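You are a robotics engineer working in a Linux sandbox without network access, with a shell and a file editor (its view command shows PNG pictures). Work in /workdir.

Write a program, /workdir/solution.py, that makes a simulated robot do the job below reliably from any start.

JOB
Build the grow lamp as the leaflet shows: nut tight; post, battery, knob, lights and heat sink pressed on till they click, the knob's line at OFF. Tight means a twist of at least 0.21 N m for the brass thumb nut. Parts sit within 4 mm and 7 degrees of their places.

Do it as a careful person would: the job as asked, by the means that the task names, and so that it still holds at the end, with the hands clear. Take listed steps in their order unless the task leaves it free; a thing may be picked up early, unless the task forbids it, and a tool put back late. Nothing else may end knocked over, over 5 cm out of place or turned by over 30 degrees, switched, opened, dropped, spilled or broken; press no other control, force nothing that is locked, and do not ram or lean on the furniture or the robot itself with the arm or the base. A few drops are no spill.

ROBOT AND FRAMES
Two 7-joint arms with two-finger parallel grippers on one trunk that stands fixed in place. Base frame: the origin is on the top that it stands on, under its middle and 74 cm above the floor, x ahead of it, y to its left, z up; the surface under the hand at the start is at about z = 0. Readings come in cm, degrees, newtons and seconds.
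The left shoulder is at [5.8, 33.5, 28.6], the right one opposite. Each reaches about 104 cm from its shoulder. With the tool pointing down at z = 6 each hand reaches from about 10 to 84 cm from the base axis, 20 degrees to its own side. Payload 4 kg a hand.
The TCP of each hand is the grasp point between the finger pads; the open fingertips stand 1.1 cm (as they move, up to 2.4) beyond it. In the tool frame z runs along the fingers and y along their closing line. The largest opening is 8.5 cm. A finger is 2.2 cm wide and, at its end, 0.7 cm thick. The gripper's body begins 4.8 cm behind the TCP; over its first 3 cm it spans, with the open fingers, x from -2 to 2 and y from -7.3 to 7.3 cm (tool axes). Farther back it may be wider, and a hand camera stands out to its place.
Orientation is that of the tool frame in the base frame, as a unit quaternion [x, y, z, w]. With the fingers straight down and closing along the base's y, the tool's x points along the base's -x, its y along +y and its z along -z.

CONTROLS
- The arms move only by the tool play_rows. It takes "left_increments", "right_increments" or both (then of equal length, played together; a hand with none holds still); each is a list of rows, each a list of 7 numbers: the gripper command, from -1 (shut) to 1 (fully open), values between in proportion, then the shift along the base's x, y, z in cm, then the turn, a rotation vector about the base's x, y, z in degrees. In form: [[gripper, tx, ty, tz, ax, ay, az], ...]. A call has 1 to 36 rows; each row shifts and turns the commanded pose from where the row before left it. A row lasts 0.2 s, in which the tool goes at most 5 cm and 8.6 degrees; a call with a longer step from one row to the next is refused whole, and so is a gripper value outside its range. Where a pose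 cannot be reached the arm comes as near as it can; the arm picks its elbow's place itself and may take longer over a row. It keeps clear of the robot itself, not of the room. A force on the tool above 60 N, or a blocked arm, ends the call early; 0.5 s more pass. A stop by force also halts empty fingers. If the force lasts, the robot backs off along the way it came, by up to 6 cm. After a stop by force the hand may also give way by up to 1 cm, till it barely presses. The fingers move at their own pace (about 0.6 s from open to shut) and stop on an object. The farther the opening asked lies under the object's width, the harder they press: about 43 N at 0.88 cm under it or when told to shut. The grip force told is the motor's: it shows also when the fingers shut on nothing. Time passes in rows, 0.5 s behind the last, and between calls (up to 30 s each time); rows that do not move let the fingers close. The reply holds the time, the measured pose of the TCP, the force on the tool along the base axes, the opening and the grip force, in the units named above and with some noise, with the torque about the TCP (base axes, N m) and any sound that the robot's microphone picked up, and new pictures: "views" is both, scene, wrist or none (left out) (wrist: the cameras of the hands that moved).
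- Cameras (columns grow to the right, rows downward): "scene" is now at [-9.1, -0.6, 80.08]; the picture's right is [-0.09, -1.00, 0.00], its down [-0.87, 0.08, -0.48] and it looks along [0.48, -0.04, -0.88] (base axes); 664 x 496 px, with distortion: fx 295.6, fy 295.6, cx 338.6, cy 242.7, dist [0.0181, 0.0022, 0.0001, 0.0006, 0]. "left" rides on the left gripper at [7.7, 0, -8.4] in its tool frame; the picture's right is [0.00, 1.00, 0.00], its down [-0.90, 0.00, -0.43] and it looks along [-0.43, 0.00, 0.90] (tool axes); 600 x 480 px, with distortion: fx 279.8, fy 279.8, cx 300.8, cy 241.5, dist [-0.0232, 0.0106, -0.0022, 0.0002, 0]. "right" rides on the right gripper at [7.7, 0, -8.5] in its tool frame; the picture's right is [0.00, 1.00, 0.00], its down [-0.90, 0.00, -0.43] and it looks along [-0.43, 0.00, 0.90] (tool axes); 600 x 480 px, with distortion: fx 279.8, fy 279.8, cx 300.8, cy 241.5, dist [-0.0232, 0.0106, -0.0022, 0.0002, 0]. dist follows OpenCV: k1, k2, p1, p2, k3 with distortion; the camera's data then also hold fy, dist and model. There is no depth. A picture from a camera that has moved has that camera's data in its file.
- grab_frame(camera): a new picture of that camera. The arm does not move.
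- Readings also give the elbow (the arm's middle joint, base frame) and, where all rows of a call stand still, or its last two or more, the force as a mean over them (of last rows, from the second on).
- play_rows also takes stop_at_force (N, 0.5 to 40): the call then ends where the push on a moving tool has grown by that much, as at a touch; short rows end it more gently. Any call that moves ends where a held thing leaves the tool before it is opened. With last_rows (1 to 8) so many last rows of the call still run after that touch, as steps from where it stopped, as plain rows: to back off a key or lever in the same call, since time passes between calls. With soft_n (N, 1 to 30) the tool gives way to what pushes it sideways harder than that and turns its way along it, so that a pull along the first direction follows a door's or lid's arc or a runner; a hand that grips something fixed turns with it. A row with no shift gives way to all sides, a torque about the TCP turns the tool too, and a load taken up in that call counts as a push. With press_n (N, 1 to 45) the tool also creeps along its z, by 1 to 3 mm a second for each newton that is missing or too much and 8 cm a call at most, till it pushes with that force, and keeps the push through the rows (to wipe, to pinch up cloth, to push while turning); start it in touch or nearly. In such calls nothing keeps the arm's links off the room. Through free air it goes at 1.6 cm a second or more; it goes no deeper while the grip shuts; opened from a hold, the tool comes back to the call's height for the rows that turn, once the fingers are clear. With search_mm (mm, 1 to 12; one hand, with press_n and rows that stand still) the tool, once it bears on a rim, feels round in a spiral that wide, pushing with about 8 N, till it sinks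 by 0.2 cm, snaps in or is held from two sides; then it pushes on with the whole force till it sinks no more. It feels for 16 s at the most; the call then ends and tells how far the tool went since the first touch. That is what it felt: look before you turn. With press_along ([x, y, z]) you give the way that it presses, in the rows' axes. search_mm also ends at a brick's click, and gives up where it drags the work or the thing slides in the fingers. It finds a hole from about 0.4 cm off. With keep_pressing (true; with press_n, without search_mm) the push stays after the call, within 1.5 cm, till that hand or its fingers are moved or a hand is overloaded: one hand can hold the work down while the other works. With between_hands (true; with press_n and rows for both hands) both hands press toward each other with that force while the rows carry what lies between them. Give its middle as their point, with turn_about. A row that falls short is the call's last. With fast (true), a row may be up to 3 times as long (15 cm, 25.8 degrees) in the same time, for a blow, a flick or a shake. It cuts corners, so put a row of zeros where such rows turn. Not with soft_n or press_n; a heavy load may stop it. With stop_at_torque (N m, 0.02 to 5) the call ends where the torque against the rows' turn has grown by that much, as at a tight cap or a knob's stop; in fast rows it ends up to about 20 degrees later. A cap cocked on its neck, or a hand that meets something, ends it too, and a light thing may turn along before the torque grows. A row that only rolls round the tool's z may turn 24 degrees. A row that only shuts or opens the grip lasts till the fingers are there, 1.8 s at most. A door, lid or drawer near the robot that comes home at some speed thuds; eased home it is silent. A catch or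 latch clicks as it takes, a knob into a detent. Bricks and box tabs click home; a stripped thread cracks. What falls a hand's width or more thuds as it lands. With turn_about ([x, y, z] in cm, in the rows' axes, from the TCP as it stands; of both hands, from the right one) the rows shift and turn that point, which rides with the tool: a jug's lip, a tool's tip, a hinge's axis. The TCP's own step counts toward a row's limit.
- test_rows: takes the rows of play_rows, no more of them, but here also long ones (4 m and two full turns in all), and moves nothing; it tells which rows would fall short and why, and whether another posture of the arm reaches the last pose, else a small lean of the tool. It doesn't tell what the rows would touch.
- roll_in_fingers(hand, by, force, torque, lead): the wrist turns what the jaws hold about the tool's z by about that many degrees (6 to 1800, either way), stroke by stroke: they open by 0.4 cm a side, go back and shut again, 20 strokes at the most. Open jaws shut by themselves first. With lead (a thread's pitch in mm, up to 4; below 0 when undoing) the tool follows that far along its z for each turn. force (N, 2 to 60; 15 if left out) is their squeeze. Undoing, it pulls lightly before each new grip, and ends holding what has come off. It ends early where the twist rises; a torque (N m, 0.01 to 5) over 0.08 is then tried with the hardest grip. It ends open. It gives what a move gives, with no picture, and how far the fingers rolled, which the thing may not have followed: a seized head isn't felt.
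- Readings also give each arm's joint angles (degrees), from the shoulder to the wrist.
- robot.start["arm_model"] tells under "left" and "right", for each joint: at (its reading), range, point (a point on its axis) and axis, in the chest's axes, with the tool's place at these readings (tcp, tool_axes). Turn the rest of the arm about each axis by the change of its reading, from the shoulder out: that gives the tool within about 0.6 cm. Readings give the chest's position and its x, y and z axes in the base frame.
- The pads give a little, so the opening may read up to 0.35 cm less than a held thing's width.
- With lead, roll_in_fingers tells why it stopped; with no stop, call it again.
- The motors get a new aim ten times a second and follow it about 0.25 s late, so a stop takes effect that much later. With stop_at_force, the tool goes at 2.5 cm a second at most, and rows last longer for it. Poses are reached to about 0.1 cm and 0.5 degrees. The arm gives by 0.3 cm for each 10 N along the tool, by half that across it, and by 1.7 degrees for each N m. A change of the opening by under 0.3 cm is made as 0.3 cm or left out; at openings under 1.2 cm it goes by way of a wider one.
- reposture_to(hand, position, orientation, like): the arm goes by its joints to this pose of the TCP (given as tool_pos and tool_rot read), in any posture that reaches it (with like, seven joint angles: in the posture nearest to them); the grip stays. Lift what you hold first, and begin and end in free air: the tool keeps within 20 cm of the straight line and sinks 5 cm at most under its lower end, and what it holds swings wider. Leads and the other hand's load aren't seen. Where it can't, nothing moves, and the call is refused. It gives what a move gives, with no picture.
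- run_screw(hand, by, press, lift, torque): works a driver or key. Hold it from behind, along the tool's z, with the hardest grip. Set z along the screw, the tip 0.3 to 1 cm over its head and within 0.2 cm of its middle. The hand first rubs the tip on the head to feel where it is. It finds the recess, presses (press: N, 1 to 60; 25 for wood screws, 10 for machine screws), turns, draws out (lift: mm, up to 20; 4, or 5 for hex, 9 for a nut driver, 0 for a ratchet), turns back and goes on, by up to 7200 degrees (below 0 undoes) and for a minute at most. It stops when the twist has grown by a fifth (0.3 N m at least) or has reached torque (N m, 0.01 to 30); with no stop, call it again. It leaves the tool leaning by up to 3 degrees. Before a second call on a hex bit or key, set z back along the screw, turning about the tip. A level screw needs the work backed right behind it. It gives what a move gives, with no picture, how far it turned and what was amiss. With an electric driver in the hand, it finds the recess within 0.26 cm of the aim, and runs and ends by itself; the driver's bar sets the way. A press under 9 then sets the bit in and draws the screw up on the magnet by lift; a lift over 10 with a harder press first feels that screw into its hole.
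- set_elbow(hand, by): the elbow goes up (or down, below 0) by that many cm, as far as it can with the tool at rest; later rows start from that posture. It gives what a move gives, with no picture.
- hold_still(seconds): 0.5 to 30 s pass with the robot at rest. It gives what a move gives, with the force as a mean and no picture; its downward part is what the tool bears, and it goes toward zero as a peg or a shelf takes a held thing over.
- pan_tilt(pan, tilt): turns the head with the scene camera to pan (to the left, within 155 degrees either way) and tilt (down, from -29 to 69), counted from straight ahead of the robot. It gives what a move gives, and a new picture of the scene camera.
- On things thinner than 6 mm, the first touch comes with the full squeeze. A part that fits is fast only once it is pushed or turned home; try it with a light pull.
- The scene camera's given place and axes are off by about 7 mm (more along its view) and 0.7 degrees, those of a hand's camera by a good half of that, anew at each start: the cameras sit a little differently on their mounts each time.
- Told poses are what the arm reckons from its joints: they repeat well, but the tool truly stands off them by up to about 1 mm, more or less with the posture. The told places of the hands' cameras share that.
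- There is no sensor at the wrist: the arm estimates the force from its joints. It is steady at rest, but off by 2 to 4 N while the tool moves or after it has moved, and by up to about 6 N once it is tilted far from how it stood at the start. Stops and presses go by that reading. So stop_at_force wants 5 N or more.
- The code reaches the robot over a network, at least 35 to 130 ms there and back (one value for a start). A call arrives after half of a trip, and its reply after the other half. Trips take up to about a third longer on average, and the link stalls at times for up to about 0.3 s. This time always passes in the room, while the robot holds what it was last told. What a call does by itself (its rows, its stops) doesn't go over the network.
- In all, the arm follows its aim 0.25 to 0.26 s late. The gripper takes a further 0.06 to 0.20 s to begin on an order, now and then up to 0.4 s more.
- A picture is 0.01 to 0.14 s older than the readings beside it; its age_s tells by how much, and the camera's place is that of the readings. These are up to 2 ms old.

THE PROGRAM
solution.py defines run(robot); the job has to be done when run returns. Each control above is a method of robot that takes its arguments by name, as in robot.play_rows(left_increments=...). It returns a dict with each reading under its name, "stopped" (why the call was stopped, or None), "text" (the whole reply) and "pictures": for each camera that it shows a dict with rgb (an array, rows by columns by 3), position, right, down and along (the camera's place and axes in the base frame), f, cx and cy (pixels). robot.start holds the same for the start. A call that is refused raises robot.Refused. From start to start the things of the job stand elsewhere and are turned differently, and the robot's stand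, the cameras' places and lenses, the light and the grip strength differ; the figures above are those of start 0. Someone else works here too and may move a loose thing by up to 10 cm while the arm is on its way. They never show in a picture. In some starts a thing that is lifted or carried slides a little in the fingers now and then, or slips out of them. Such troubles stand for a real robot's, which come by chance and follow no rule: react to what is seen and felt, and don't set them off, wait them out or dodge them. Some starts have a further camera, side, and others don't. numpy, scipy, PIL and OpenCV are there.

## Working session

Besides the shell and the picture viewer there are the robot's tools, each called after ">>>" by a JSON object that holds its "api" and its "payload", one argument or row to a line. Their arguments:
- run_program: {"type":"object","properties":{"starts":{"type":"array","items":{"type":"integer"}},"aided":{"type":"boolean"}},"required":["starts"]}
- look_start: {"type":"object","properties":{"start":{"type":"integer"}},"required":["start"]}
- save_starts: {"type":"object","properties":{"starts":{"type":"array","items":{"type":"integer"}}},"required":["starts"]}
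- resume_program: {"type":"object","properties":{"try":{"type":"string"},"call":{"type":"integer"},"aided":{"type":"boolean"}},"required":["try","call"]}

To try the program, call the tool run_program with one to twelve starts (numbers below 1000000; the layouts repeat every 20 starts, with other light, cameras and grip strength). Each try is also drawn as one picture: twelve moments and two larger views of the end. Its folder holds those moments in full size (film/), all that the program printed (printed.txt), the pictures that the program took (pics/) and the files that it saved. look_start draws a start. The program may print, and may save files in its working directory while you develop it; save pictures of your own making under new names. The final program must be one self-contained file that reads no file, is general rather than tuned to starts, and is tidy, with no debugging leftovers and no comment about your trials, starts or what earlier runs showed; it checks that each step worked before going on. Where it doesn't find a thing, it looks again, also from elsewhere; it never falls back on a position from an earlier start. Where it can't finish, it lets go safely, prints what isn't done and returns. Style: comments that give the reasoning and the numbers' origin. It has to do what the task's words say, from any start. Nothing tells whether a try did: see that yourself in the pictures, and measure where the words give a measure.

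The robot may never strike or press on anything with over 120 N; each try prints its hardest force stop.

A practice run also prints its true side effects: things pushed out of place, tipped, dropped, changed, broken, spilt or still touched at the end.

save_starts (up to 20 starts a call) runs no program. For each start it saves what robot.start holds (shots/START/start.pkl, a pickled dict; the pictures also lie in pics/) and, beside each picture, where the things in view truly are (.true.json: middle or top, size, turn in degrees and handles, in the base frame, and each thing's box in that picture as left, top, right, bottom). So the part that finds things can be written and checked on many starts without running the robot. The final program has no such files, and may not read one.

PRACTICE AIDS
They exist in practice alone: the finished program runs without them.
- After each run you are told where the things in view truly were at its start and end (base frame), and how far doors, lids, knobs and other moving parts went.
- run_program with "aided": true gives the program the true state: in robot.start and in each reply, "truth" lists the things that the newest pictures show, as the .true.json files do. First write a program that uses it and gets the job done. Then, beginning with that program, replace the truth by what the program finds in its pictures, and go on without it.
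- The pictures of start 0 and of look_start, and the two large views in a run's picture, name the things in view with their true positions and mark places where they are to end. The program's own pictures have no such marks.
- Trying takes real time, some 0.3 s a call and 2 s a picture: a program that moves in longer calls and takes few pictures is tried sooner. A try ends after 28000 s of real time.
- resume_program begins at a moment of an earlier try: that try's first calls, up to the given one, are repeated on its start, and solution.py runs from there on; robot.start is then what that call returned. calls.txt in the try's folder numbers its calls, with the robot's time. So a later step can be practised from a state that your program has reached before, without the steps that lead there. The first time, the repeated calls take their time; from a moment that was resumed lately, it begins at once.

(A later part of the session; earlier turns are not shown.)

```bash
cd /workdir; cat src/10_geometry.py src/20_shapes.py src/25_kit.py
```

```text
import itertools
import math
from dataclasses import dataclass, replace
from functools import cached_property, lru_cache

import cv2
import numpy as np
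from scipy.ndimage import maximum_filter
from scipy.spatial.distance import cdist
from scipy.spatial.transform import Rotation

# ---------------------------------------------------------------- geometry
# Lengths are in cm and angles in degrees.  A pose is a 4 x 4 matrix.

X, Y, Z = np.eye(3)
DOWN = np.diag([-1.0, 1.0, -1.0])       # fingers down, camera towards the robot


def unit(v):
    return v / (np.linalg.norm(v, axis=-1, keepdims=True) + 1e-12)


def wrap(angle, period=360.0):
    return (angle + period / 2) % period - period / 2


def turn(vector):
    """Rotation matrix of a rotation vector."""
    return cv2.Rodrigues(np.radians(np.asarray(vector, float)))[0]


def turn_of(R):
    return Rotation.from_matrix(R).as_rotvec(degrees=True)


def frame(p=(0, 0, 0), R=np.eye(3)):
    T = np.eye(4)
    T[:3, :3], T[:3, 3] = R, p
    return T


def inverse(T):
    return frame(-T[:3, :3].T @ T[:3, 3], T[:3, :3].T)


def apply(T, points):
    return np.asarray(points, float) @ T[:3, :3].T + T[:3, 3]


def shifted(T, by):
    return frame(T[:3, 3] + by, T[:3, :3])


def nudged(T, step):
    """T after a small shift and turn (six numbers) about its own origin."""
    return frame(T[:3, 3] + step[:3], turn(step[3:]) @ T[:3, :3])


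def offset(A, B):
    """The shift and turn (six numbers) that take pose A to pose B."""
    return np.r_[B[:3, 3] - A[:3, 3], turn_of(B[:3, :3] @ A[:3, :3].T)]


def heading(v):
    return math.degrees(math.atan2(v[1], v[0]))


def angle_between(a, b):
    return math.degrees(math.acos(np.clip(unit(a) @ unit(b), -1, 1)))


def turn_onto(a, b):
    """The least rotation that takes direction a to direction b."""
    return turn(unit(np.cross(a, b)) * angle_between(a, b))


def aim(yaw, lean=0.0):
    """Tool pointing down, turned by yaw and leant about its closing line
    (above 0 the wrist moves to the camera's side)."""
    return turn(yaw * Z) @ turn(-lean * Y) @ DOWN


class Shape:
    """A rigid thing: convex solids, the edges a camera sees, and coloured spots."""

    def __init__(self):
        self.solids, self.hull, self._edges, self._spots = [], [], [], []

    def line(self, a, b, side, other=None, smooth=False):
        """An edge between faces with the normals side and other.  A smooth one
        (a facet border of a round face) shows only where it is the outline."""
        a, b = np.asarray(a, float), np.asarray(b, float)
        length = np.linalg.norm(b - a)
        n = int(length / 0.3) + 1
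        rest = np.r_[(b - a) / n, side, side if other is None else other, smooth]
        self._edges += [np.r_[a + (b - a) * (i + 0.5) / n, rest] for i in range(n)]

    @staticmethod
    def outline(at, size, z):
        """Corners of a rectangle (size is a pair) or a circle (size is its radius)."""
        if np.ndim(size):
            xy = np.array([[1, 1], [-1, 1], [-1, -1], [1, -1]]) * np.asarray(size) / 2
        else:
            a = np.linspace(0, 2 * np.pi, 72 if size > 2 else 32, endpoint=False)
            xy = size * np.c_[np.cos(a), np.sin(a)]
        return np.c_[xy + at, np.full(len(xy), z)]

    def mark(self, at, size, z, up=1):
        """The rim of a hole or a label on a level face."""
        ring = self.outline(at, size, z)
        for a, b in zip(ring, np.roll(ring, -1, 0)):
            self.line(a, b, up * Z)
        return self

    def rounding(self, size, z, radius):
        """The outline of a box's rounded top edges."""
        for t in np.radians([0, 22.5, 45, 67.5, 90]):
            ring = self.outline((0, 0), np.subtract(size, 2 * radius * (1 - math.sin(t))),
                                z - radius * (1 - math.cos(t)))
            for a, b in zip(ring, np.roll(ring, -1, 0)):
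                out = unit(np.cross(b - a, Z))
                self.line(a, b, *(math.sin(t + d) * out + math.cos(t + d) * Z
                                  for d in (-np.pi / 16, np.pi / 16)), smooth=True)
        return self

    def prism(self, at, size, z0, z1, top=None, edges='bst', paint=None, pose=np.eye(4)):
        """A box or a cone; edges picks its bottom, side and top edges."""
        low = apply(pose, self.outline(at, size, z0))
        high = apply(pose, self.outline(at, size if top is None else top, z1))
        up, n = pose[:3, 2], len(low)
        sides = unit(np.cross(np.roll(low, -1, 0) - low, high - low))
        for i in range(n if edges else 0):
            j = (i + 1) % n
            if 'b' in edges:
                self.line(low[i], low[j], sides[i], -up)
            if 't' in edges:
                self.line(high[i], high[j], sides[i], up)
            if 's' in edges:
                self.line(low[i], high[i], sides[i], sides[i - 1], smooth=n > 4)
        some = slice(None, None, max(1, n // 16))
        normals = np.vstack([sides[some], up, -up])
        anchors = np.vstack([low[some], high[0], low[0]])
        self.solids.append((normals, (normals * anchors).sum(1)))
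        self.hull.append((low[some], high[some]))
        if paint:
            for i in range(0, n, max(1, n // 8)):
                j = (i + 1) % n
                self.spot((low[i] + low[j] + high[i] + high[j]) / 4, paint, sides[i])
        return self

    def spot(self, p, colour, normal=Z):
        self._spots.append((np.asarray(p, float), np.asarray(normal, float), colour))
        return self

    def spots_round(self, radius, z, colour, up=1):
        for p in self.outline((0, 0), radius, z)[::4 if radius <= 2 else 9]:
            self.spot(p, colour, up * Z)
        return self

    @cached_property
    def edges(self):
        e = np.array(self._edges)
        return e[:, 0:3], e[:, 3:6], e[:, 6:9], e[:, 9:12], e[:, 12] > 0

    @cached_property
    def spots(self):
        return tuple(np.array(column) for column in zip(*self._spots))

    @cached_property
    def corners(self):
        return np.vstack([np.vstack(pair) for pair in self.hull])

    @cached_property
    def middle(self):
        return (self.corners.min(0) + self.corners.max(0)) / 2

    @cached_property
    def radius(self):
        return np.linalg.norm(self.corners - self.middle, axis=1).max()

    @cached_property
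    def skin(self):
        """Points along the solids' edges, a centimetre apart at most."""
        points = []
        for low, high in self.hull:
            for a, b in zip(np.vstack([low, high, low]),
                            np.vstack([np.roll(low, 1, 0), np.roll(high, 1, 0), high])):
                points.append(np.linspace(a, b, int(np.linalg.norm(b - a)) + 2))
        points = np.vstack(points)
        return points[np.unique(np.round(points / 0.35), axis=0, return_index=True)[1]]

    def gaps(self, points):
        """How far each point is outside each solid (at least), below 0 inside."""
        return np.array([(points @ n.T - d).max(1) for n, d in self.solids])

    def way_out(self, points, way, margin=0.0):
        """How far each point must go that way to be past the shape, grown by margin."""
        need = np.zeros(len(points))
        for n, d in self.solids:
            slope = n @ way
            slope[np.abs(slope) < 1e-6] = 1e-6
            cross = (d + margin - points @ n.T) / slope
            enter, leave = cross[:, slope < 0].max(1), cross[:, slope > 0].min(1)
            need = np.maximum(need, np.where(enter < leave, leave, 0))
        return need

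    def hides(self, points, eye, margin=-0.02):
        """Which points the solids, grown by margin, hide from the eye."""
        hidden = np.zeros(len(points), bool)
        rays = unit(points - eye)
        if not (np.linalg.norm(np.cross(rays, self.middle - eye), axis=1) < self.radius + 0.5).any():
            return hidden
        for n, d in self.solids:
            here, there = points @ n.T - d - margin, eye @ n.T - d - margin
            cross = here / (here - there + 1e-12)
            enter = np.where(here > 0, np.where(there > 0, 2, cross), 0).max(1)
            leave = np.where((here <= 0) & (there > 0), cross, 1).min(1)
            hidden |= enter < leave
        return hidden


def facing(edges, eye):
    """Which edge samples show from the eye (or from each of many eyes)."""
    P, _, A, B, smooth = edges
    a = eye @ A.T > (P * A).sum(1)
    b = eye @ B.T > (P * B).sum(1)
    return np.where(smooth, a ^ b, a | b)


# ---------------------------------------------------------------- the hand

def knuckle(width):
    """(y, z) of a finger's outer pivot: its 5.75 cm link swings about (1.32, -7.75)."""
    sine = (min(width, 8.5) / 2 - 0.55) / 5.75
    return 1.32 + 5.75 * sine, -7.75 + 5.75 * math.sqrt(1 - sine * sine)


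def fingertip(width):
    """How far the fingertips stand beyond the TCP: 1.1 cm open, 2.4 cm shut."""
    return knuckle(width)[1] + 4.45


def bar(shape, a, b, breadth, thickness):
    """Adds a link from a to b, both (y, z) in the tool frame."""
    a, b = np.r_[0, a], np.r_[0, b]
    w = unit(b - a)
    shape.prism((0, 0), (breadth, thickness), -0.4, np.linalg.norm(b - a) + 0.4, edges='',
                pose=frame(a, np.c_[X, np.cross(w, X), w]))


@lru_cache(maxsize=None)
def gripper(width, whole=False):
    """The hand at an opening, measured in pictures that the other hand took of it:
    what its own camera sees of it, or the whole with cameras and wrist, a little large."""
    shape, tip = Shape(), fingertip(width)
    y, z = knuckle(width)
    swing = math.asin((y - 1.32) / 5.75) - math.asin(3.7 / 5.75)
    crank = (3.06 + 3.17 * math.cos(swing + 0.12), -8.35 - 3.17 * math.sin(swing + 0.12))
    for s in (1, -1):
        shape.prism((0, s * (width / 2 + 0.37)), (2.2, 0.74), tip - 3.8, tip, edges='')
        shape.prism((0, s * (width / 2 + 0.95)), (1.5, 0.6), tip - 3.8, tip - 0.7, edges='')
        bar(shape, (s * 1.32, -7.75), (s * y, z), 3.9, 1.2)
        bar(shape, (s * y, z + 0.2), (s * (y + 1.8), z - 0.65), 2.7, 1.2)
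        bar(shape, (s * (y + 1.8), z - 0.65), (s * crank[0], crank[1]), 2.7, 1.2)
    shape.prism((0, 0), (6.0, 8.4), -10.0, -6.5, top=(3.0, 4.0), edges='')
    shape.prism((0, 0), 4.1, -13.0, -10.0, edges='')
    if whole:
        shape.prism((0, 0), (3.1, 4.2), -1.55, 1.55, edges='', pose=frame((8.3, 0, -9.75), turn(-25 * Y)))     # the camera
        shape.prism((5.6, 0), (4.0, 4.2), -13.0, -9.9, edges='')        # its strut
        shape.prism((-4.4, 0), (2.8, 4.0), -12.5, -7.8, edges='')       # the cable's plug
        shape.prism((2.4, 0), (13.6, 10.4), -17.5, -13.0, edges='')
        shape.prism((0, 0), (10.0, 10.0), -36.0, -17.5, edges='')
    return shape


# ---------------------------------------------------------------- the kit
# Sizes were measured in close-up pictures.  Each thing's origin is at its bottom,
# and in the finished lamp all of them have the foot's heading.

DECK = 1.2                  # the foot's top
SOCKET, RING, BAY, PIN = (-8.5, 2.5), (1.5, 2.0), (-7.5, -4.2), (8.5, -4.2)
HOLES = {'red': 6.2, 'blue': 10.0, 'white': 13.8}       # along the head, as its labels say
HEAD_TOP = 1.38
TRAY_FLOOR = 0.4
STANDS = {'post': (5.5, 2.0), 'spacer': (-6.0, -8.0)}       # holder and peg on the yellow tray
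O = (0, 0)


def foot_shape():
    s = Shape().prism(O, (22.7, 13.7), 0, DECK, edges='').rounding((23, 14), DECK, 0.3)
    s.prism(SOCKET, (3.09, 3.09), DECK, 4.6).mark(SOCKET, (2.27, 2.27), 4.6)
    s.prism(RING, 3.74, DECK, 1.72, edges='bt').mark(RING, 3.54, 1.72)
    s.prism(BAY, (5.7, 3.5), DECK, 2.0).mark(BAY, (5.16, 2.96), 2.0)
    s.prism(PIN, 0.27, DECK, 2.2, edges='st')
    for x, y in itertools.product((-10, -4, 6, 10), (-1.2, 2, 6)):
        s.spot((x, y, DECK), 'olive')
    return s


def tray_shape(colour):
    s = Shape().prism(O, (24, 28), 0, TRAY_FLOOR, edges='')
    for k, (length, out) in enumerate(((25, 14.5), (29, 12.5)) * 2):
        side = frame(R=turn(90 * k * Z))
        s.prism((0, out - 0.35), (length - 1, 0.7), 0, 1.45, edges='', pose=side)
        s.line(*apply(side, [(x, out, 1.35) for x in (2 - length / 2, length / 2 - 2)]), Z)
        for x in (-0.4, -0.15, 0.15, 0.4):
            s.spot(apply(side, (x * length, out - 1.8, TRAY_FLOOR)), colour)
    return s


def yellow_tray_shape():
    """With the post's holder and the spacer's peg."""
    s = tray_shape('yellow').prism(STANDS['post'], (3.3, 3.3), TRAY_FLOOR, 3.4, paint='wood')
    return s.prism(STANDS['spacer'], 0.33, TRAY_FLOOR, 1.4, edges='t')


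def grey_tray_shape():
    """With three wooden rings for the lights."""
    s = tray_shape('grey')
    for x in (-6.5, 0, 6.5):
        s.prism((x, -8.5), 1.6, TRAY_FLOOR, 1.4, paint='wood')
    return s


def leaflet_shape():
    """An A3 sheet on a stand, leaning back from its lower edge."""
    board = frame(R=turn(-27 * X))
    s = Shape().prism((0, 0.15), (42, 0.3), 0, 29.7, pose=board)
    for x, z in itertools.product((-20.3, 20.3), (4, 9, 14)):
        s.spot(apply(board, (x, 0, z)), 'paper', -board[:3, 1])
    for x in np.linspace(-20, 20, 9):       # the bare table just before it tells its depth
        s.spot(apply(board, (x, 0, 0.5)), 'paper', -board[:3, 1]).spot((x, -1.2, 0), 'wood')
    return s.spot((-22.5, 1, 0), 'wood').spot((22.5, 1, 0), 'wood')


def head_shape():
    s = Shape().prism(O, (2.7, 2.7), 0, 2.0).mark(O, (1.22, 1.22), 2.0).mark(O, (1.22, 1.22), 0, -1)
    s.prism((2.55, 0), (2.4, 1.75), 0, 1.72, edges='t')
    s.prism((10, 0), (12.4, 4.8), 0, HEAD_TOP)
    for x in HOLES.values():
        s.mark((x, 0), 0.95, HEAD_TOP).mark((x, 0), 0.95, 0, -1)
        s.spot((x, 1.7, HEAD_TOP), 'white').spot((x, 1.7, 0), 'white', -Z).spot((x, -1.7, 0), 'white', -Z)
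    for x, colour in ((HOLES['red'], 'line'), (HOLES['blue'], 'label')):
        s.mark((x, -1.86), (3.18, 1.13), HEAD_TOP)
        s.spot((x - 1.2, -1.86, HEAD_TOP), colour).spot((x + 1.2, -1.86, HEAD_TOP), colour)
    for x in (4.33, 15.67):
        s.prism((x, 0), (0.3, 3.73), HEAD_TOP, 1.87, edges='t')
    return s.spot((2.5, 0, 1.72), 'white').spot((2.5, 0, 0), 'white', -Z)


def sink_shape():
    """A hollow lid with eight fins; of the inner ones only the ends show well."""
    s = Shape().prism(O, (12.3, 4.7), 0, 1.6, edges='bs', paint='black').mark(O, (11.8, 4.2), 0, -1)
    fins = np.linspace(-2.25, 2.25, 8)
    for y in fins[[0, -1]]:
        s.prism((0, y), (12.3, 0.2), 1.6, 2.4, edges='st')
    for x in (-6.15, 6.15):
        for a, b in zip(fins, fins[1:]):
            s.line((x, a + 0.1, 1.6), (x, b - 0.1, 1.6), Z, x * X)
        for y in fins[1:-1]:
            s.line((x, y - 0.1, 2.4), (x, y + 0.1, 2.4), Z, x * X)
            for side in (-0.1, 0.1):
                s.line((x, y + side, 1.6), (x, y + side, 2.4), side * Y, x * X)
    for x, y in itertools.product((-5.3, -2, 2, 5.3), (-1.3, 1.3)):
        s.spot((x, y, 2.0), 'black').spot((x, y, 0), 'black', -Z)
    return s


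def post_shape():
    s = Shape().prism(O, (1.8, 1.8), 0, 12.0, edges='bs').prism(O, (2.7, 2.7), 12.0, 12.5)
    s.prism(O, (1.2, 1.2), 12.5, 14.35).prism(O, 0.35, 14.35, 16.6, edges='st')
    for side in (X, Y, -X, -Y):
        s.spot(side + 12.5 * Z, 'paper')
        for z in (4.5, 7.5, 10.5):
            s.spot(0.9 * side + z * Z, 'steel', side)
    return s


def battery_shape():
    """Green all over but for the lettering in the middle of its long sides."""
    s = Shape().prism(O, (5.0, 2.8), 0, 2.8)
    for x, y in itertools.product((-2.15, 2.15), (-1, 1)):
        s.spot((x, y * 0.8, 2.8), 'green').spot((x, y * 0.8, 0), 'green', -Z).spot((x, y * 1.4, 1.4), 'green', y * Y)
    for x, y in itertools.product((-1.2, -0.4, 0.4, 1.2), (-0.3, 0.3)):
        s.spot((x, y, 2.8), 'green').spot((x, y, 0), 'green', -Z)
    return s.spot((2.5, 0, 1.4), 'green', X).spot((-2.5, 0, 1.4), 'green', -X)


def knob_shape():
    s = Shape().prism(O, 1.4, 0, 1.6, paint='shaded').prism(O, 1.4, 1.6, 1.8, 1.28, edges='t')
    s.mark((0, 0.65), (0.2, 1.1), 1.8)
    for x, y in ((-0.75, 0), (0.75, 0), (0, -0.75)):
        s.spot((x, y, 1.8), 'white').spot((x, y, 0), 'white', -Z)
    return s


def washer_shape(radius, bore, z0, z1, colour):
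    s = Shape().prism(O, radius, z0, z1, paint=colour).mark(O, bore, z1)
    return s.spots_round((radius + bore) / 2, z1, colour).spots_round((radius + bore) / 2, z0, colour, -1)


def nut_shape():
    return washer_shape(1.5, 0.42, 0.4, 1.4, 'brass').prism(O, 0.85, 0, 0.4, edges='bs').mark(O, 0.42, 0, -1)


def saucer_shape():
    s = Shape().prism(O, 3.12, 0, 2.0, 3.9, paint='clay').mark(O, 3.47, 2.0)
    return s.spots_round(2.1, 2.0, 'clay').spots_round(2.1, 0, 'clay', -1)


def light_shape(colour):
    s = Shape().prism(O, 1.3, 1.0, 2.2, paint='shaded' if colour == 'white' else colour)
    s.prism(O, 0.88, 0.3, 1.0, edges='s', paint='cream').prism(O, 0.58, 0, 0.3, 0.88, edges='bs')
    return s.spots_round(0.7, 2.2, colour).spot((0, 0, 2.2), colour).spots_round(0.3, 0, 'cream', -1)


UPRIGHT, UPSIDE_DOWN, ON_SIDE, ON_END = (0, 0, 0), (180, 0, 0), (90, 0, 0), (0, 90, 0)
ON_STEM = (59, 0, 0)        # a light on the rims of its cap and its stem


@dataclass(eq=False)
class Kind:
    """What is known of a thing before it is seen."""
    shape: Shape
    period: float               # the turn about its z after which it is the same; 0 if round
    colour: str = None          # a colour that always shows near its middle
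    rests: tuple = (UPRIGHT,)   # the ways that it can lie,
    propped: tuple = ()         # and lean on something after a fall, if it is long


ANY_WAY = (UPRIGHT, UPSIDE_DOWN, ON_SIDE)
KINDS = {
    'foot': Kind(foot_shape(), 360),
    'yellow tray': Kind(yellow_tray_shape(), 360),
    'grey tray': Kind(grey_tray_shape(), 360),
    'leaflet': Kind(leaflet_shape(), 360),
    'saucer': Kind(saucer_shape(), 0, 'clay', (UPRIGHT, UPSIDE_DOWN)),
    'battery': Kind(battery_shape(), 180, 'green', (UPRIGHT, ON_SIDE, ON_END)),
    'knob': Kind(knob_shape(), 0, 'white', ANY_WAY),
    'post': Kind(post_shape(), 90, None, (UPRIGHT, (88, 0, 0)), ((68, 0, 0), (110, 0, 0))),
    'head': Kind(head_shape(), 360, 'white', ANY_WAY + ((-90, 0, 0),)),
    'spacer': Kind(washer_shape(1.1, 0.65, 0, 0.8, 'dark'), 0, 'dark', (UPRIGHT, ON_SIDE)),
    'nut': Kind(nut_shape(), 0, 'brass', ANY_WAY),
    **{colour + ' light': Kind(light_shape(colour), 0, colour, ANY_WAY + (ON_STEM,)) for colour in HOLES},
    'heat sink': Kind(sink_shape(), 180, 'black', ANY_WAY),
}


@dataclass(eq=False)
class Hold:
    """A way to take a part: across width, with the pads on the band from low to high."""
    width: float
    low: float
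    high: float
    yaws: tuple = (0,)      # of the tool about the part's z, besides those that symmetry gives
    x: float = 0.0
    cost: float = 0.0

    @property
    def middle(self):
        return np.array([self.x, 0, (self.low + self.high) / 2])


@dataclass(eq=False)
class Step:
    """One step of the leaflet."""
    part: str
    on: str             # what carries it
    seat: tuple         # where its origin ends, in that thing's frame
    entry: float        # how far above that it first meets anything,
    lodged: float       # below what height it has found its way in,
    proud: float        # and at what height it rests under a light push
    holds: tuple
    period: int = 0     # it may be seated at any multiple of this turn; 0 at any turn
    clicks: bool = True

    @property
    def spins(self):
        return [frame(R=turn(angle * Z)) for angle in range(0, 360, self.period or 15)]

    @property
    def unmarked(self):
        """The step for a part that is only moved about, when the knob's line is no matter."""
        return replace(self, period=0, holds=[replace(self.holds[0], yaws=(0,))]) if self.part == 'knob' else self


STEPS = (
    Step('saucer', 'foot', (*RING, DECK), 0.5, 0.22, 0, (Hold(7.8, 0.7, 2.0),), clicks=False),
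    Step('battery', 'foot', (*BAY, DECK), 0.8, 0.35, 0.1, (Hold(2.8, 1.1, 2.8), Hold(5.0, 1.1, 2.8, (90,), cost=0.5)), 180),
    Step('knob', 'foot', (*PIN, DECK), 1.0, 0.55, 0.2, (Hold(2.8, 0.35, 1.6, tuple(range(0, 360, 15))),), 360),
    Step('post', 'foot', (*SOCKET, DECK), 3.4, 0.7, 0.15, (Hold(1.2, 12.6, 14.35), Hold(1.8, 8.5, 11.0, cost=2)), 90),
    Step('head', 'post', (0, 0, 12.5), 4.1, 1.2, 0,
         (Hold(2.7, 0.35, 2.0, (0, 180)), Hold(4.8, 0.2, 1.38, (0, 180), 7.4, 1.5)), 360, clicks=False),
    Step('spacer', 'head', (0, 0, 2.0), 2.1, 1.4, 0, (Hold(2.2, 0.15, 0.8),), clicks=False),
    Step('nut', 'head', (0, 0, 2.8), 1.3, 1.08, 0.8, (Hold(3.0, 0.4, 1.4),), clicks=False),
    *(Step(colour + ' light', 'head', (x, 0, HEAD_TOP - 1.0), 1.0, 0.68, 0.4, (Hold(2.6, 1.15, 2.2),))
      for colour, x in HOLES.items()),
    Step('heat sink', 'head', (10, 0, HEAD_TOP), 1.15, 0.45, 0.15, (Hold(4.7, 0.5, 2.4),), 180),
)
STEP_OF = {step.part: step for step in STEPS}
DROOP = 2.5         # degrees by which the head hangs on the post till the nut is tight
```

```bash
cd /workdir; cat src/30_vision.py
```

```text
# ---------------------------------------------------------------- vision

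# The ranges of log(red / green), log(blue / green) and log brightness that each
# material takes under the room's lights and the cameras' colour casts.
PALETTE = {
    'olive': ((-0.17, -0.03), (-0.11, 0.0), (3.9, 4.85)),
    'clay': ((0.42, 0.66), (-0.6, -0.2), (3.8, 5.0)),
    'white': ((-0.05, 0.09), (-0.25, 0.04), (5.25, 5.6)),
    'shaded': ((-0.06, 0.14), (-0.36, 0.06), (4.7, 5.6)),       # the side of a white thing
    'red': ((0.7, 1.6), (-0.25, 0.08), (3.9, 5.2)),
    'line': ((0.14, 1.6), (-0.18, 0.08), (4.2, 5.5)),           # red, blurred with white
    'blue': ((-0.7, -0.15), (0.4, 1.0), (4.0, 5.2)),
    'label': ((-0.7, -0.05), (0.15, 1.0), (4.3, 5.4)),          # blue, blurred with white
    'paper': ((-0.08, 0.1), (-0.1, 0.1), (4.4, 5.6)),
    'steel': ((-0.06, 0.2), (-0.6, 0.1), (4.55, 5.6)),          # which mirrors the yellow tray
    'black': ((-0.12, 0.16), (-0.5, 0.18), (2.0, 4.25)),
    'dark': ((-0.06, 0.18), (-0.55, 0.16), (3.0, 4.6)),
    'green': ((-0.8, -0.28), (-0.78, -0.35), (4.0, 5.15)),
    'brass': ((0.12, 0.45), (-2.6, -0.85), (3.9, 5.3)),
    'wood': ((0.14, 0.4), (-0.6, -0.2), (4.3, 5.35)),
    'cream': ((-0.03, 0.12), (-0.6, -0.15), (4.6, 5.6)),
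    'yellow': ((0.07, 0.22), (-0.85, -0.62), (4.6, 5.35)),
    'grey': ((-0.08, 0.04), (-0.04, 0.07), (4.8, 5.35)),
}


def likeness(rgb, colour, shade=0.0):
    """How well pixels fit a colour of the palette, which may be darker by shade, from 0 to 1."""
    log = np.log(rgb + 8)
    tone = np.dstack([log[..., 0] - log[..., 1], log[..., 2] - log[..., 1], log.mean(2)])
    low, high = np.float32(PALETTE[colour]).T
    miss = (tone - np.clip(tone, low - np.float32(shade * Z), high)) / np.float32([0.05, 0.07, 0.15])
    return np.exp(-(miss ** 2).sum(2) / 2)


@dataclass(eq=False)
class Body:
    """A shape at a pose: in the base frame, or in the tool's if it rides with the hand."""
    shape: Shape
    pose: np.ndarray
    in_hand: bool = False
    score: float = 0.0


def score_of(body):
    return body.score


def middle_of(body):
    return apply(body.pose, body.shape.middle)


def lowest(body):
    return (body.shape.corners @ body.pose[2, :3]).min() + body.pose[2, 3]


def squared(body, normal):
    """The body turned about its middle to lie true against a face with that normal
    (the table, a finger's pad), if that takes less than 8 degrees."""
    own = normal @ body.pose[:3, :3]
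    R = body.pose[:3, :3] @ turn_onto(np.where(np.abs(own) < 0.14, 0, own), own)
    return Body(body.shape, frame(middle_of(body) - R @ body.shape.middle, R), body.in_hand, body.score)


def flipped(body):
    """The body in the same place, the other way up."""
    R = body.pose[:3, :3] @ turn(UPSIDE_DOWN)
    return Body(body.shape, frame(middle_of(body) - R @ body.shape.middle, R), body.in_hand, body.score)


def on_table(body):
    return Body(body.shape, frame(body.pose[:3, 3] * [1, 1, 0], turn(heading(body.pose[:3, 0]) * Z)))


def sample(image, pixels, mode=cv2.INTER_LINEAR):
    return cv2.remap(image, pixels.astype(np.float32), None, mode, borderMode=cv2.BORDER_REPLICATE)


def told_camera(picture):
    u, _, vt = np.linalg.svd(np.c_[picture['right'], picture['down'], picture['along']])
    return frame(picture['position'], u @ vt)


class View:
    """One picture of a hand's camera, with the tool's pose and what may hide things."""

    def __init__(self, arm, reply):
        picture = reply['pictures'][arm.side]
        self.arm, self.lens = arm, picture
        self.told = told_camera(picture)
        self.width = round(reply[arm.side + '_width'], 1)
        self.held, self.blockers = [arm.held] if arm.held else [], []
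        self.forget()

    def forget(self):
        """Frees the maps that a search has made."""
        self._likeness, self._grain = {}, {}

    @cached_property
    def soft(self):
        return cv2.GaussianBlur(self.lens['rgb'].astype(np.float32), (0, 0), 0.7)

    @cached_property
    def slopes(self):
        return [cv2.Sobel(self.soft, -1, dx, 1 - dx, scale=1 / 8) for dx in (1, 0)]

    @cached_property
    def level(self):
        return cv2.GaussianBlur(self.soft.mean(2), (0, 0), 2.5) + 25

    @property
    def camera(self):
        return self.told @ self.arm.correction

    @property
    def tool(self):
        return self.told @ inverse(self.arm.told_mount)

    def place(self, body):
        return self.tool @ body.pose if body.in_hand else body.pose

    def pixels(self, Q):
        """Pixels of points in the camera's frame (OpenCV's lens model)."""
        k1, k2, p1, p2, _ = map(float, self.lens['dist'])
        z = np.maximum(Q[..., 2], 0.5)
        x, y = np.clip(Q[..., 0] / z, -3, 3), np.clip(Q[..., 1] / z, -3, 3)
        r = x * x + y * y
        s = 1 + k1 * r + k2 * r * r
        u = self.lens['f'] * (x * s + 2 * p1 * x * y + p2 * (r + 2 * x * x)) + self.lens['cx']
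        v = self.lens['fy'] * (y * s + p1 * (r + 2 * y * y) + 2 * p2 * x * y) + self.lens['cy']
        return np.stack([u, v], -1)

    def within(self, uv, border=4):
        h, w = self.lens['rgb'].shape[:2]
        u, v = uv[..., 0], uv[..., 1]
        return (u > border) & (v > border) & (u < w - 1 - border) & (v < h - 1 - border)

    def unblocked(self, points, body=None):
        """Which points (base frame) neither the hand nor another known thing hides."""
        eye = self.camera[:3, 3]
        clear = np.ones(len(points), bool)
        for other in [Body(gripper(self.width), np.eye(4), True)] + self.blockers:
            if body is not None and other.shape is body.shape:
                continue
            back = inverse(self.place(other))
            # Edges close to another outline are spoilt by the blur; what is held
            # touches the fingers and can spare no margin.
            margin = -0.03 if body is not None and body.in_hand or not other.in_hand else 0.15
            clear[clear] = ~other.shape.hides(apply(back, points[clear]), apply(back, eye), margin)
        return clear

    @cached_property
    def open_pixels(self):
        """1 where the picture shows more than the hand and what it holds."""
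        h, w = self.lens['rgb'].shape[:2]
        v, u = np.mgrid[3:h:6, 3:w:6].reshape(2, -1)
        rays = np.c_[(u - self.lens['cx']) / self.lens['f'], (v - self.lens['cy']) / self.lens['fy'], np.ones(len(u))]
        hidden = np.zeros(len(rays), bool)
        for body in [Body(gripper(self.width), np.eye(4))] + self.held:
            T = inverse(body.pose) @ self.arm.mount
            hidden |= body.shape.hides(apply(T, 30 * rays), T[:3, 3], 0.3)
        return cv2.resize(np.float32(~hidden).reshape(len(range(3, h, 6)), -1), (w, h))

    def likeness(self, colour):
        if colour not in self._likeness:
            self._likeness[colour] = likeness(self.soft, colour)
        return self._likeness[colour]

    def grain(self, blur):
        """The edges' directions as a field of doubled angles, in which the two sides
        of a line add up and the speckle of a cloth cancels."""
        if blur not in self._grain:
            gx, gy = self.slopes
            field = np.dstack([(gy * gy - gx * gx).sum(2), (-2 * gx * gy).sum(2)])
            field /= ((gx * gx + gy * gy).sum(2) + (1.5 * EDGE_CONTRAST * self.level) ** 2)[..., None]
            self._grain[blur] = cv2.GaussianBlur(field, (0, 0), blur) * math.hypot(1, blur / 2)
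        return self._grain[blur]

    def shown(self, body):
        """Indices of the body's edge samples that are in sight."""
        T, P = self.place(body), body.shape.edges[0]
        eye = apply(inverse(T), self.camera[:3, 3])
        Q = apply(inverse(self.camera) @ T, P)
        index = np.flatnonzero(facing(body.shape.edges, eye) & self.within(self.pixels(Q)) & (Q[:, 2] > 2))
        index = index[~body.shape.hides(P[index], eye)]
        return index[self.unblocked(apply(T, P[index]), body)]

    def trace(self, body, index, reach):
        """Looks across each edge sample for the picture's edge, within about reach
        pixels.  Gives the samples (camera frame), the pixel normals, the offsets
        found, their strengths (0 to 1) and the pixel length each one stands for."""
        T = inverse(self.camera) @ self.place(body)
        Q = apply(T, body.shape.edges[0][index])
        uv = self.pixels(Q)
        along = self.pixels(Q + body.shape.edges[1][index] @ T[:3, :3].T) - uv
        length = np.linalg.norm(along, axis=1)
        along = unit(along)
        across = along[:, ::-1] * [1, -1]
        steps = np.arange(-math.ceil(4 * reach) - 1, math.ceil(4 * reach) + 2) / 2
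        sums = [0, 0]
        for slide in (-1.5, 0, 1.5):
            grid = (uv + slide * along)[:, None] + steps[:, None] * across[:, None]
            for k in (0, 1):
                sums[k] = sums[k] + sample(self.slopes[k], grid, cv2.INTER_CUBIC) / 3
        rise, drift = (np.linalg.norm(sums[0] * d[:, None, :1] + sums[1] * d[:, None, 1:], axis=2)
                       for d in (across, along))
        contrast = np.maximum(rise - drift, 0) / sample(self.level, grid)
        strength = contrast ** 2 / (contrast ** 2 + EDGE_CONTRAST ** 2)
        peak = (rise[:, 1:-1] >= rise[:, :-2]) & (rise[:, 1:-1] > rise[:, 2:])
        merit = peak * (strength * np.sqrt(contrast) * np.exp(-(steps / reach) ** 2 / 2))[:, 1:-1]
        rows, k = np.arange(len(Q)), merit.argmax(1) + 1
        a, b, c = rise[rows, k - 1], rise[rows, k], rise[rows, k + 1]
        offset = steps[k] + 0.25 * np.clip((a - c) / (a - 2 * b + c - 1e-9), -1, 1)
        return Q, across, offset, strength[rows, k] * peak[rows, k - 1], length

    def pull(self, body, index, reach):
        """The edges' pull on the body, as weighted least-squares rows: the gradient
        of each offset by its point (camera frame), the points, and the offsets."""
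        Q, across, offset, strength, length = self.trace(body, index, reach)
        g = np.c_[across, -(across * Q[:, :2]).sum(1) / Q[:, 2]] * self.lens['f'] / Q[:, 2:]
        # An edge is good to about half a pixel, and errs alike over some ten pixels.
        w = np.sqrt(strength * np.minimum(length / 10, 1) / (1 + (2 * offset / reach) ** 2)) / 0.5
        return g * w[:, None], Q, offset * w


EDGE_CONTRAST = 0.02        # slope per pixel, as a share of the brightness: twice the grain
# The reaches, in pixels, by which a fit closes in:
FINE = (2.5, 2, 1.5, 1.2, 1.2)
COARSE = (5, 4, 3, 2, 2, 1.5, 1.2, 1.2)
WIDE = (10, 8, 7, 6) + COARSE       # from near by, this doesn't catch on the wrong side of a thin wall


def pose_rows(view, body, g, Q):
    """Rows for a shift and turn of the body in its parent's axes."""
    M = view.arm.mount if body.in_hand else view.camera
    g = g @ M[:3, :3].T
    return np.c_[g, np.radians(np.cross(apply(M, Q) - body.pose[:3, 3], g))]


def fit(body, views, sigma, reaches=FINE):
    """The body moved onto its edges in the views.  sigma is how well its pose was
    known: three shifts and three turns in its parent's axes."""
    body, start = Body(body.shape, body.pose, body.in_hand), body.pose
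    prior = 1 / np.maximum(sigma, 1e-4) ** 2
    for n, reach in enumerate(reaches):
        if n % 3 == 0:
            indices = [view.shown(body) for view in views]
        H = np.diag(prior)
        b = -prior * offset(start, body.pose)
        for view, index in zip(views, indices):
            if len(index):
                g, Q, r = view.pull(body, index, reach)
                J = pose_rows(view, body, g, Q)
                H, b = H + J.T @ J, b + J.T @ r
        body.pose = nudged(body.pose, np.linalg.solve(H, b))
    body.score = agreement(body, views, indices)
    return body


def agreement(body, views, indices):
    """The share of the edges in sight that the pictures bear out."""
    found, sought = 0.0, 10.0
    for view, index in zip(views, indices):
        if len(index):
            _, _, offset, strength, length = view.trace(body, index, 1.2)
            found += (length * strength * np.exp(-(offset / 1.2) ** 2 / 2)).sum()
            sought += length.sum()
    return found / sought


def calibrate(arm, foot, views):
    """Corrects the camera's place on its hand (told to about 0.4 cm and 0.4 degrees)
    till the views agree on the foot."""
    foot = on_table(foot)
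    start = foot.pose
    prior = 1 / np.r_[0.4, 0.4, 0.6, 0.5, 0.5, 0.5, 2, 2, 0.02, 0.02, 0.02, 5] ** 2
    for n, reach in enumerate((8, 6, 5) + COARSE):
        if n % 3 == 0:
            indices = [view.shown(foot) for view in views]
        H, b = np.diag(prior), -prior * np.r_[offset(np.eye(4), arm.correction), offset(start, foot.pose)]
        for view, index in zip(views, indices):
            if len(index):
                # Blur takes half a pixel off a dark outline, so that from 33 cm the foot
                # looks 0.2 cm farther off than it is; this goes with the distance squared.
                seeming = Body(foot.shape, shifted(foot.pose, -0.2 * (view.camera[2, 3] / 33) ** 2 * Z))
                g, Q, r = view.pull(seeming, index, reach)
                J = np.c_[-g, -np.radians(np.cross(Q, g)), pose_rows(view, foot, g, Q)]
                H, b = H + J.T @ J, b + J.T @ r
        step = np.linalg.solve(H, b)
        arm.correction = arm.correction @ nudged(np.eye(4), step[:6])
        foot.pose = nudged(foot.pose, step[6:])
    return agreement(foot, views, indices)
```

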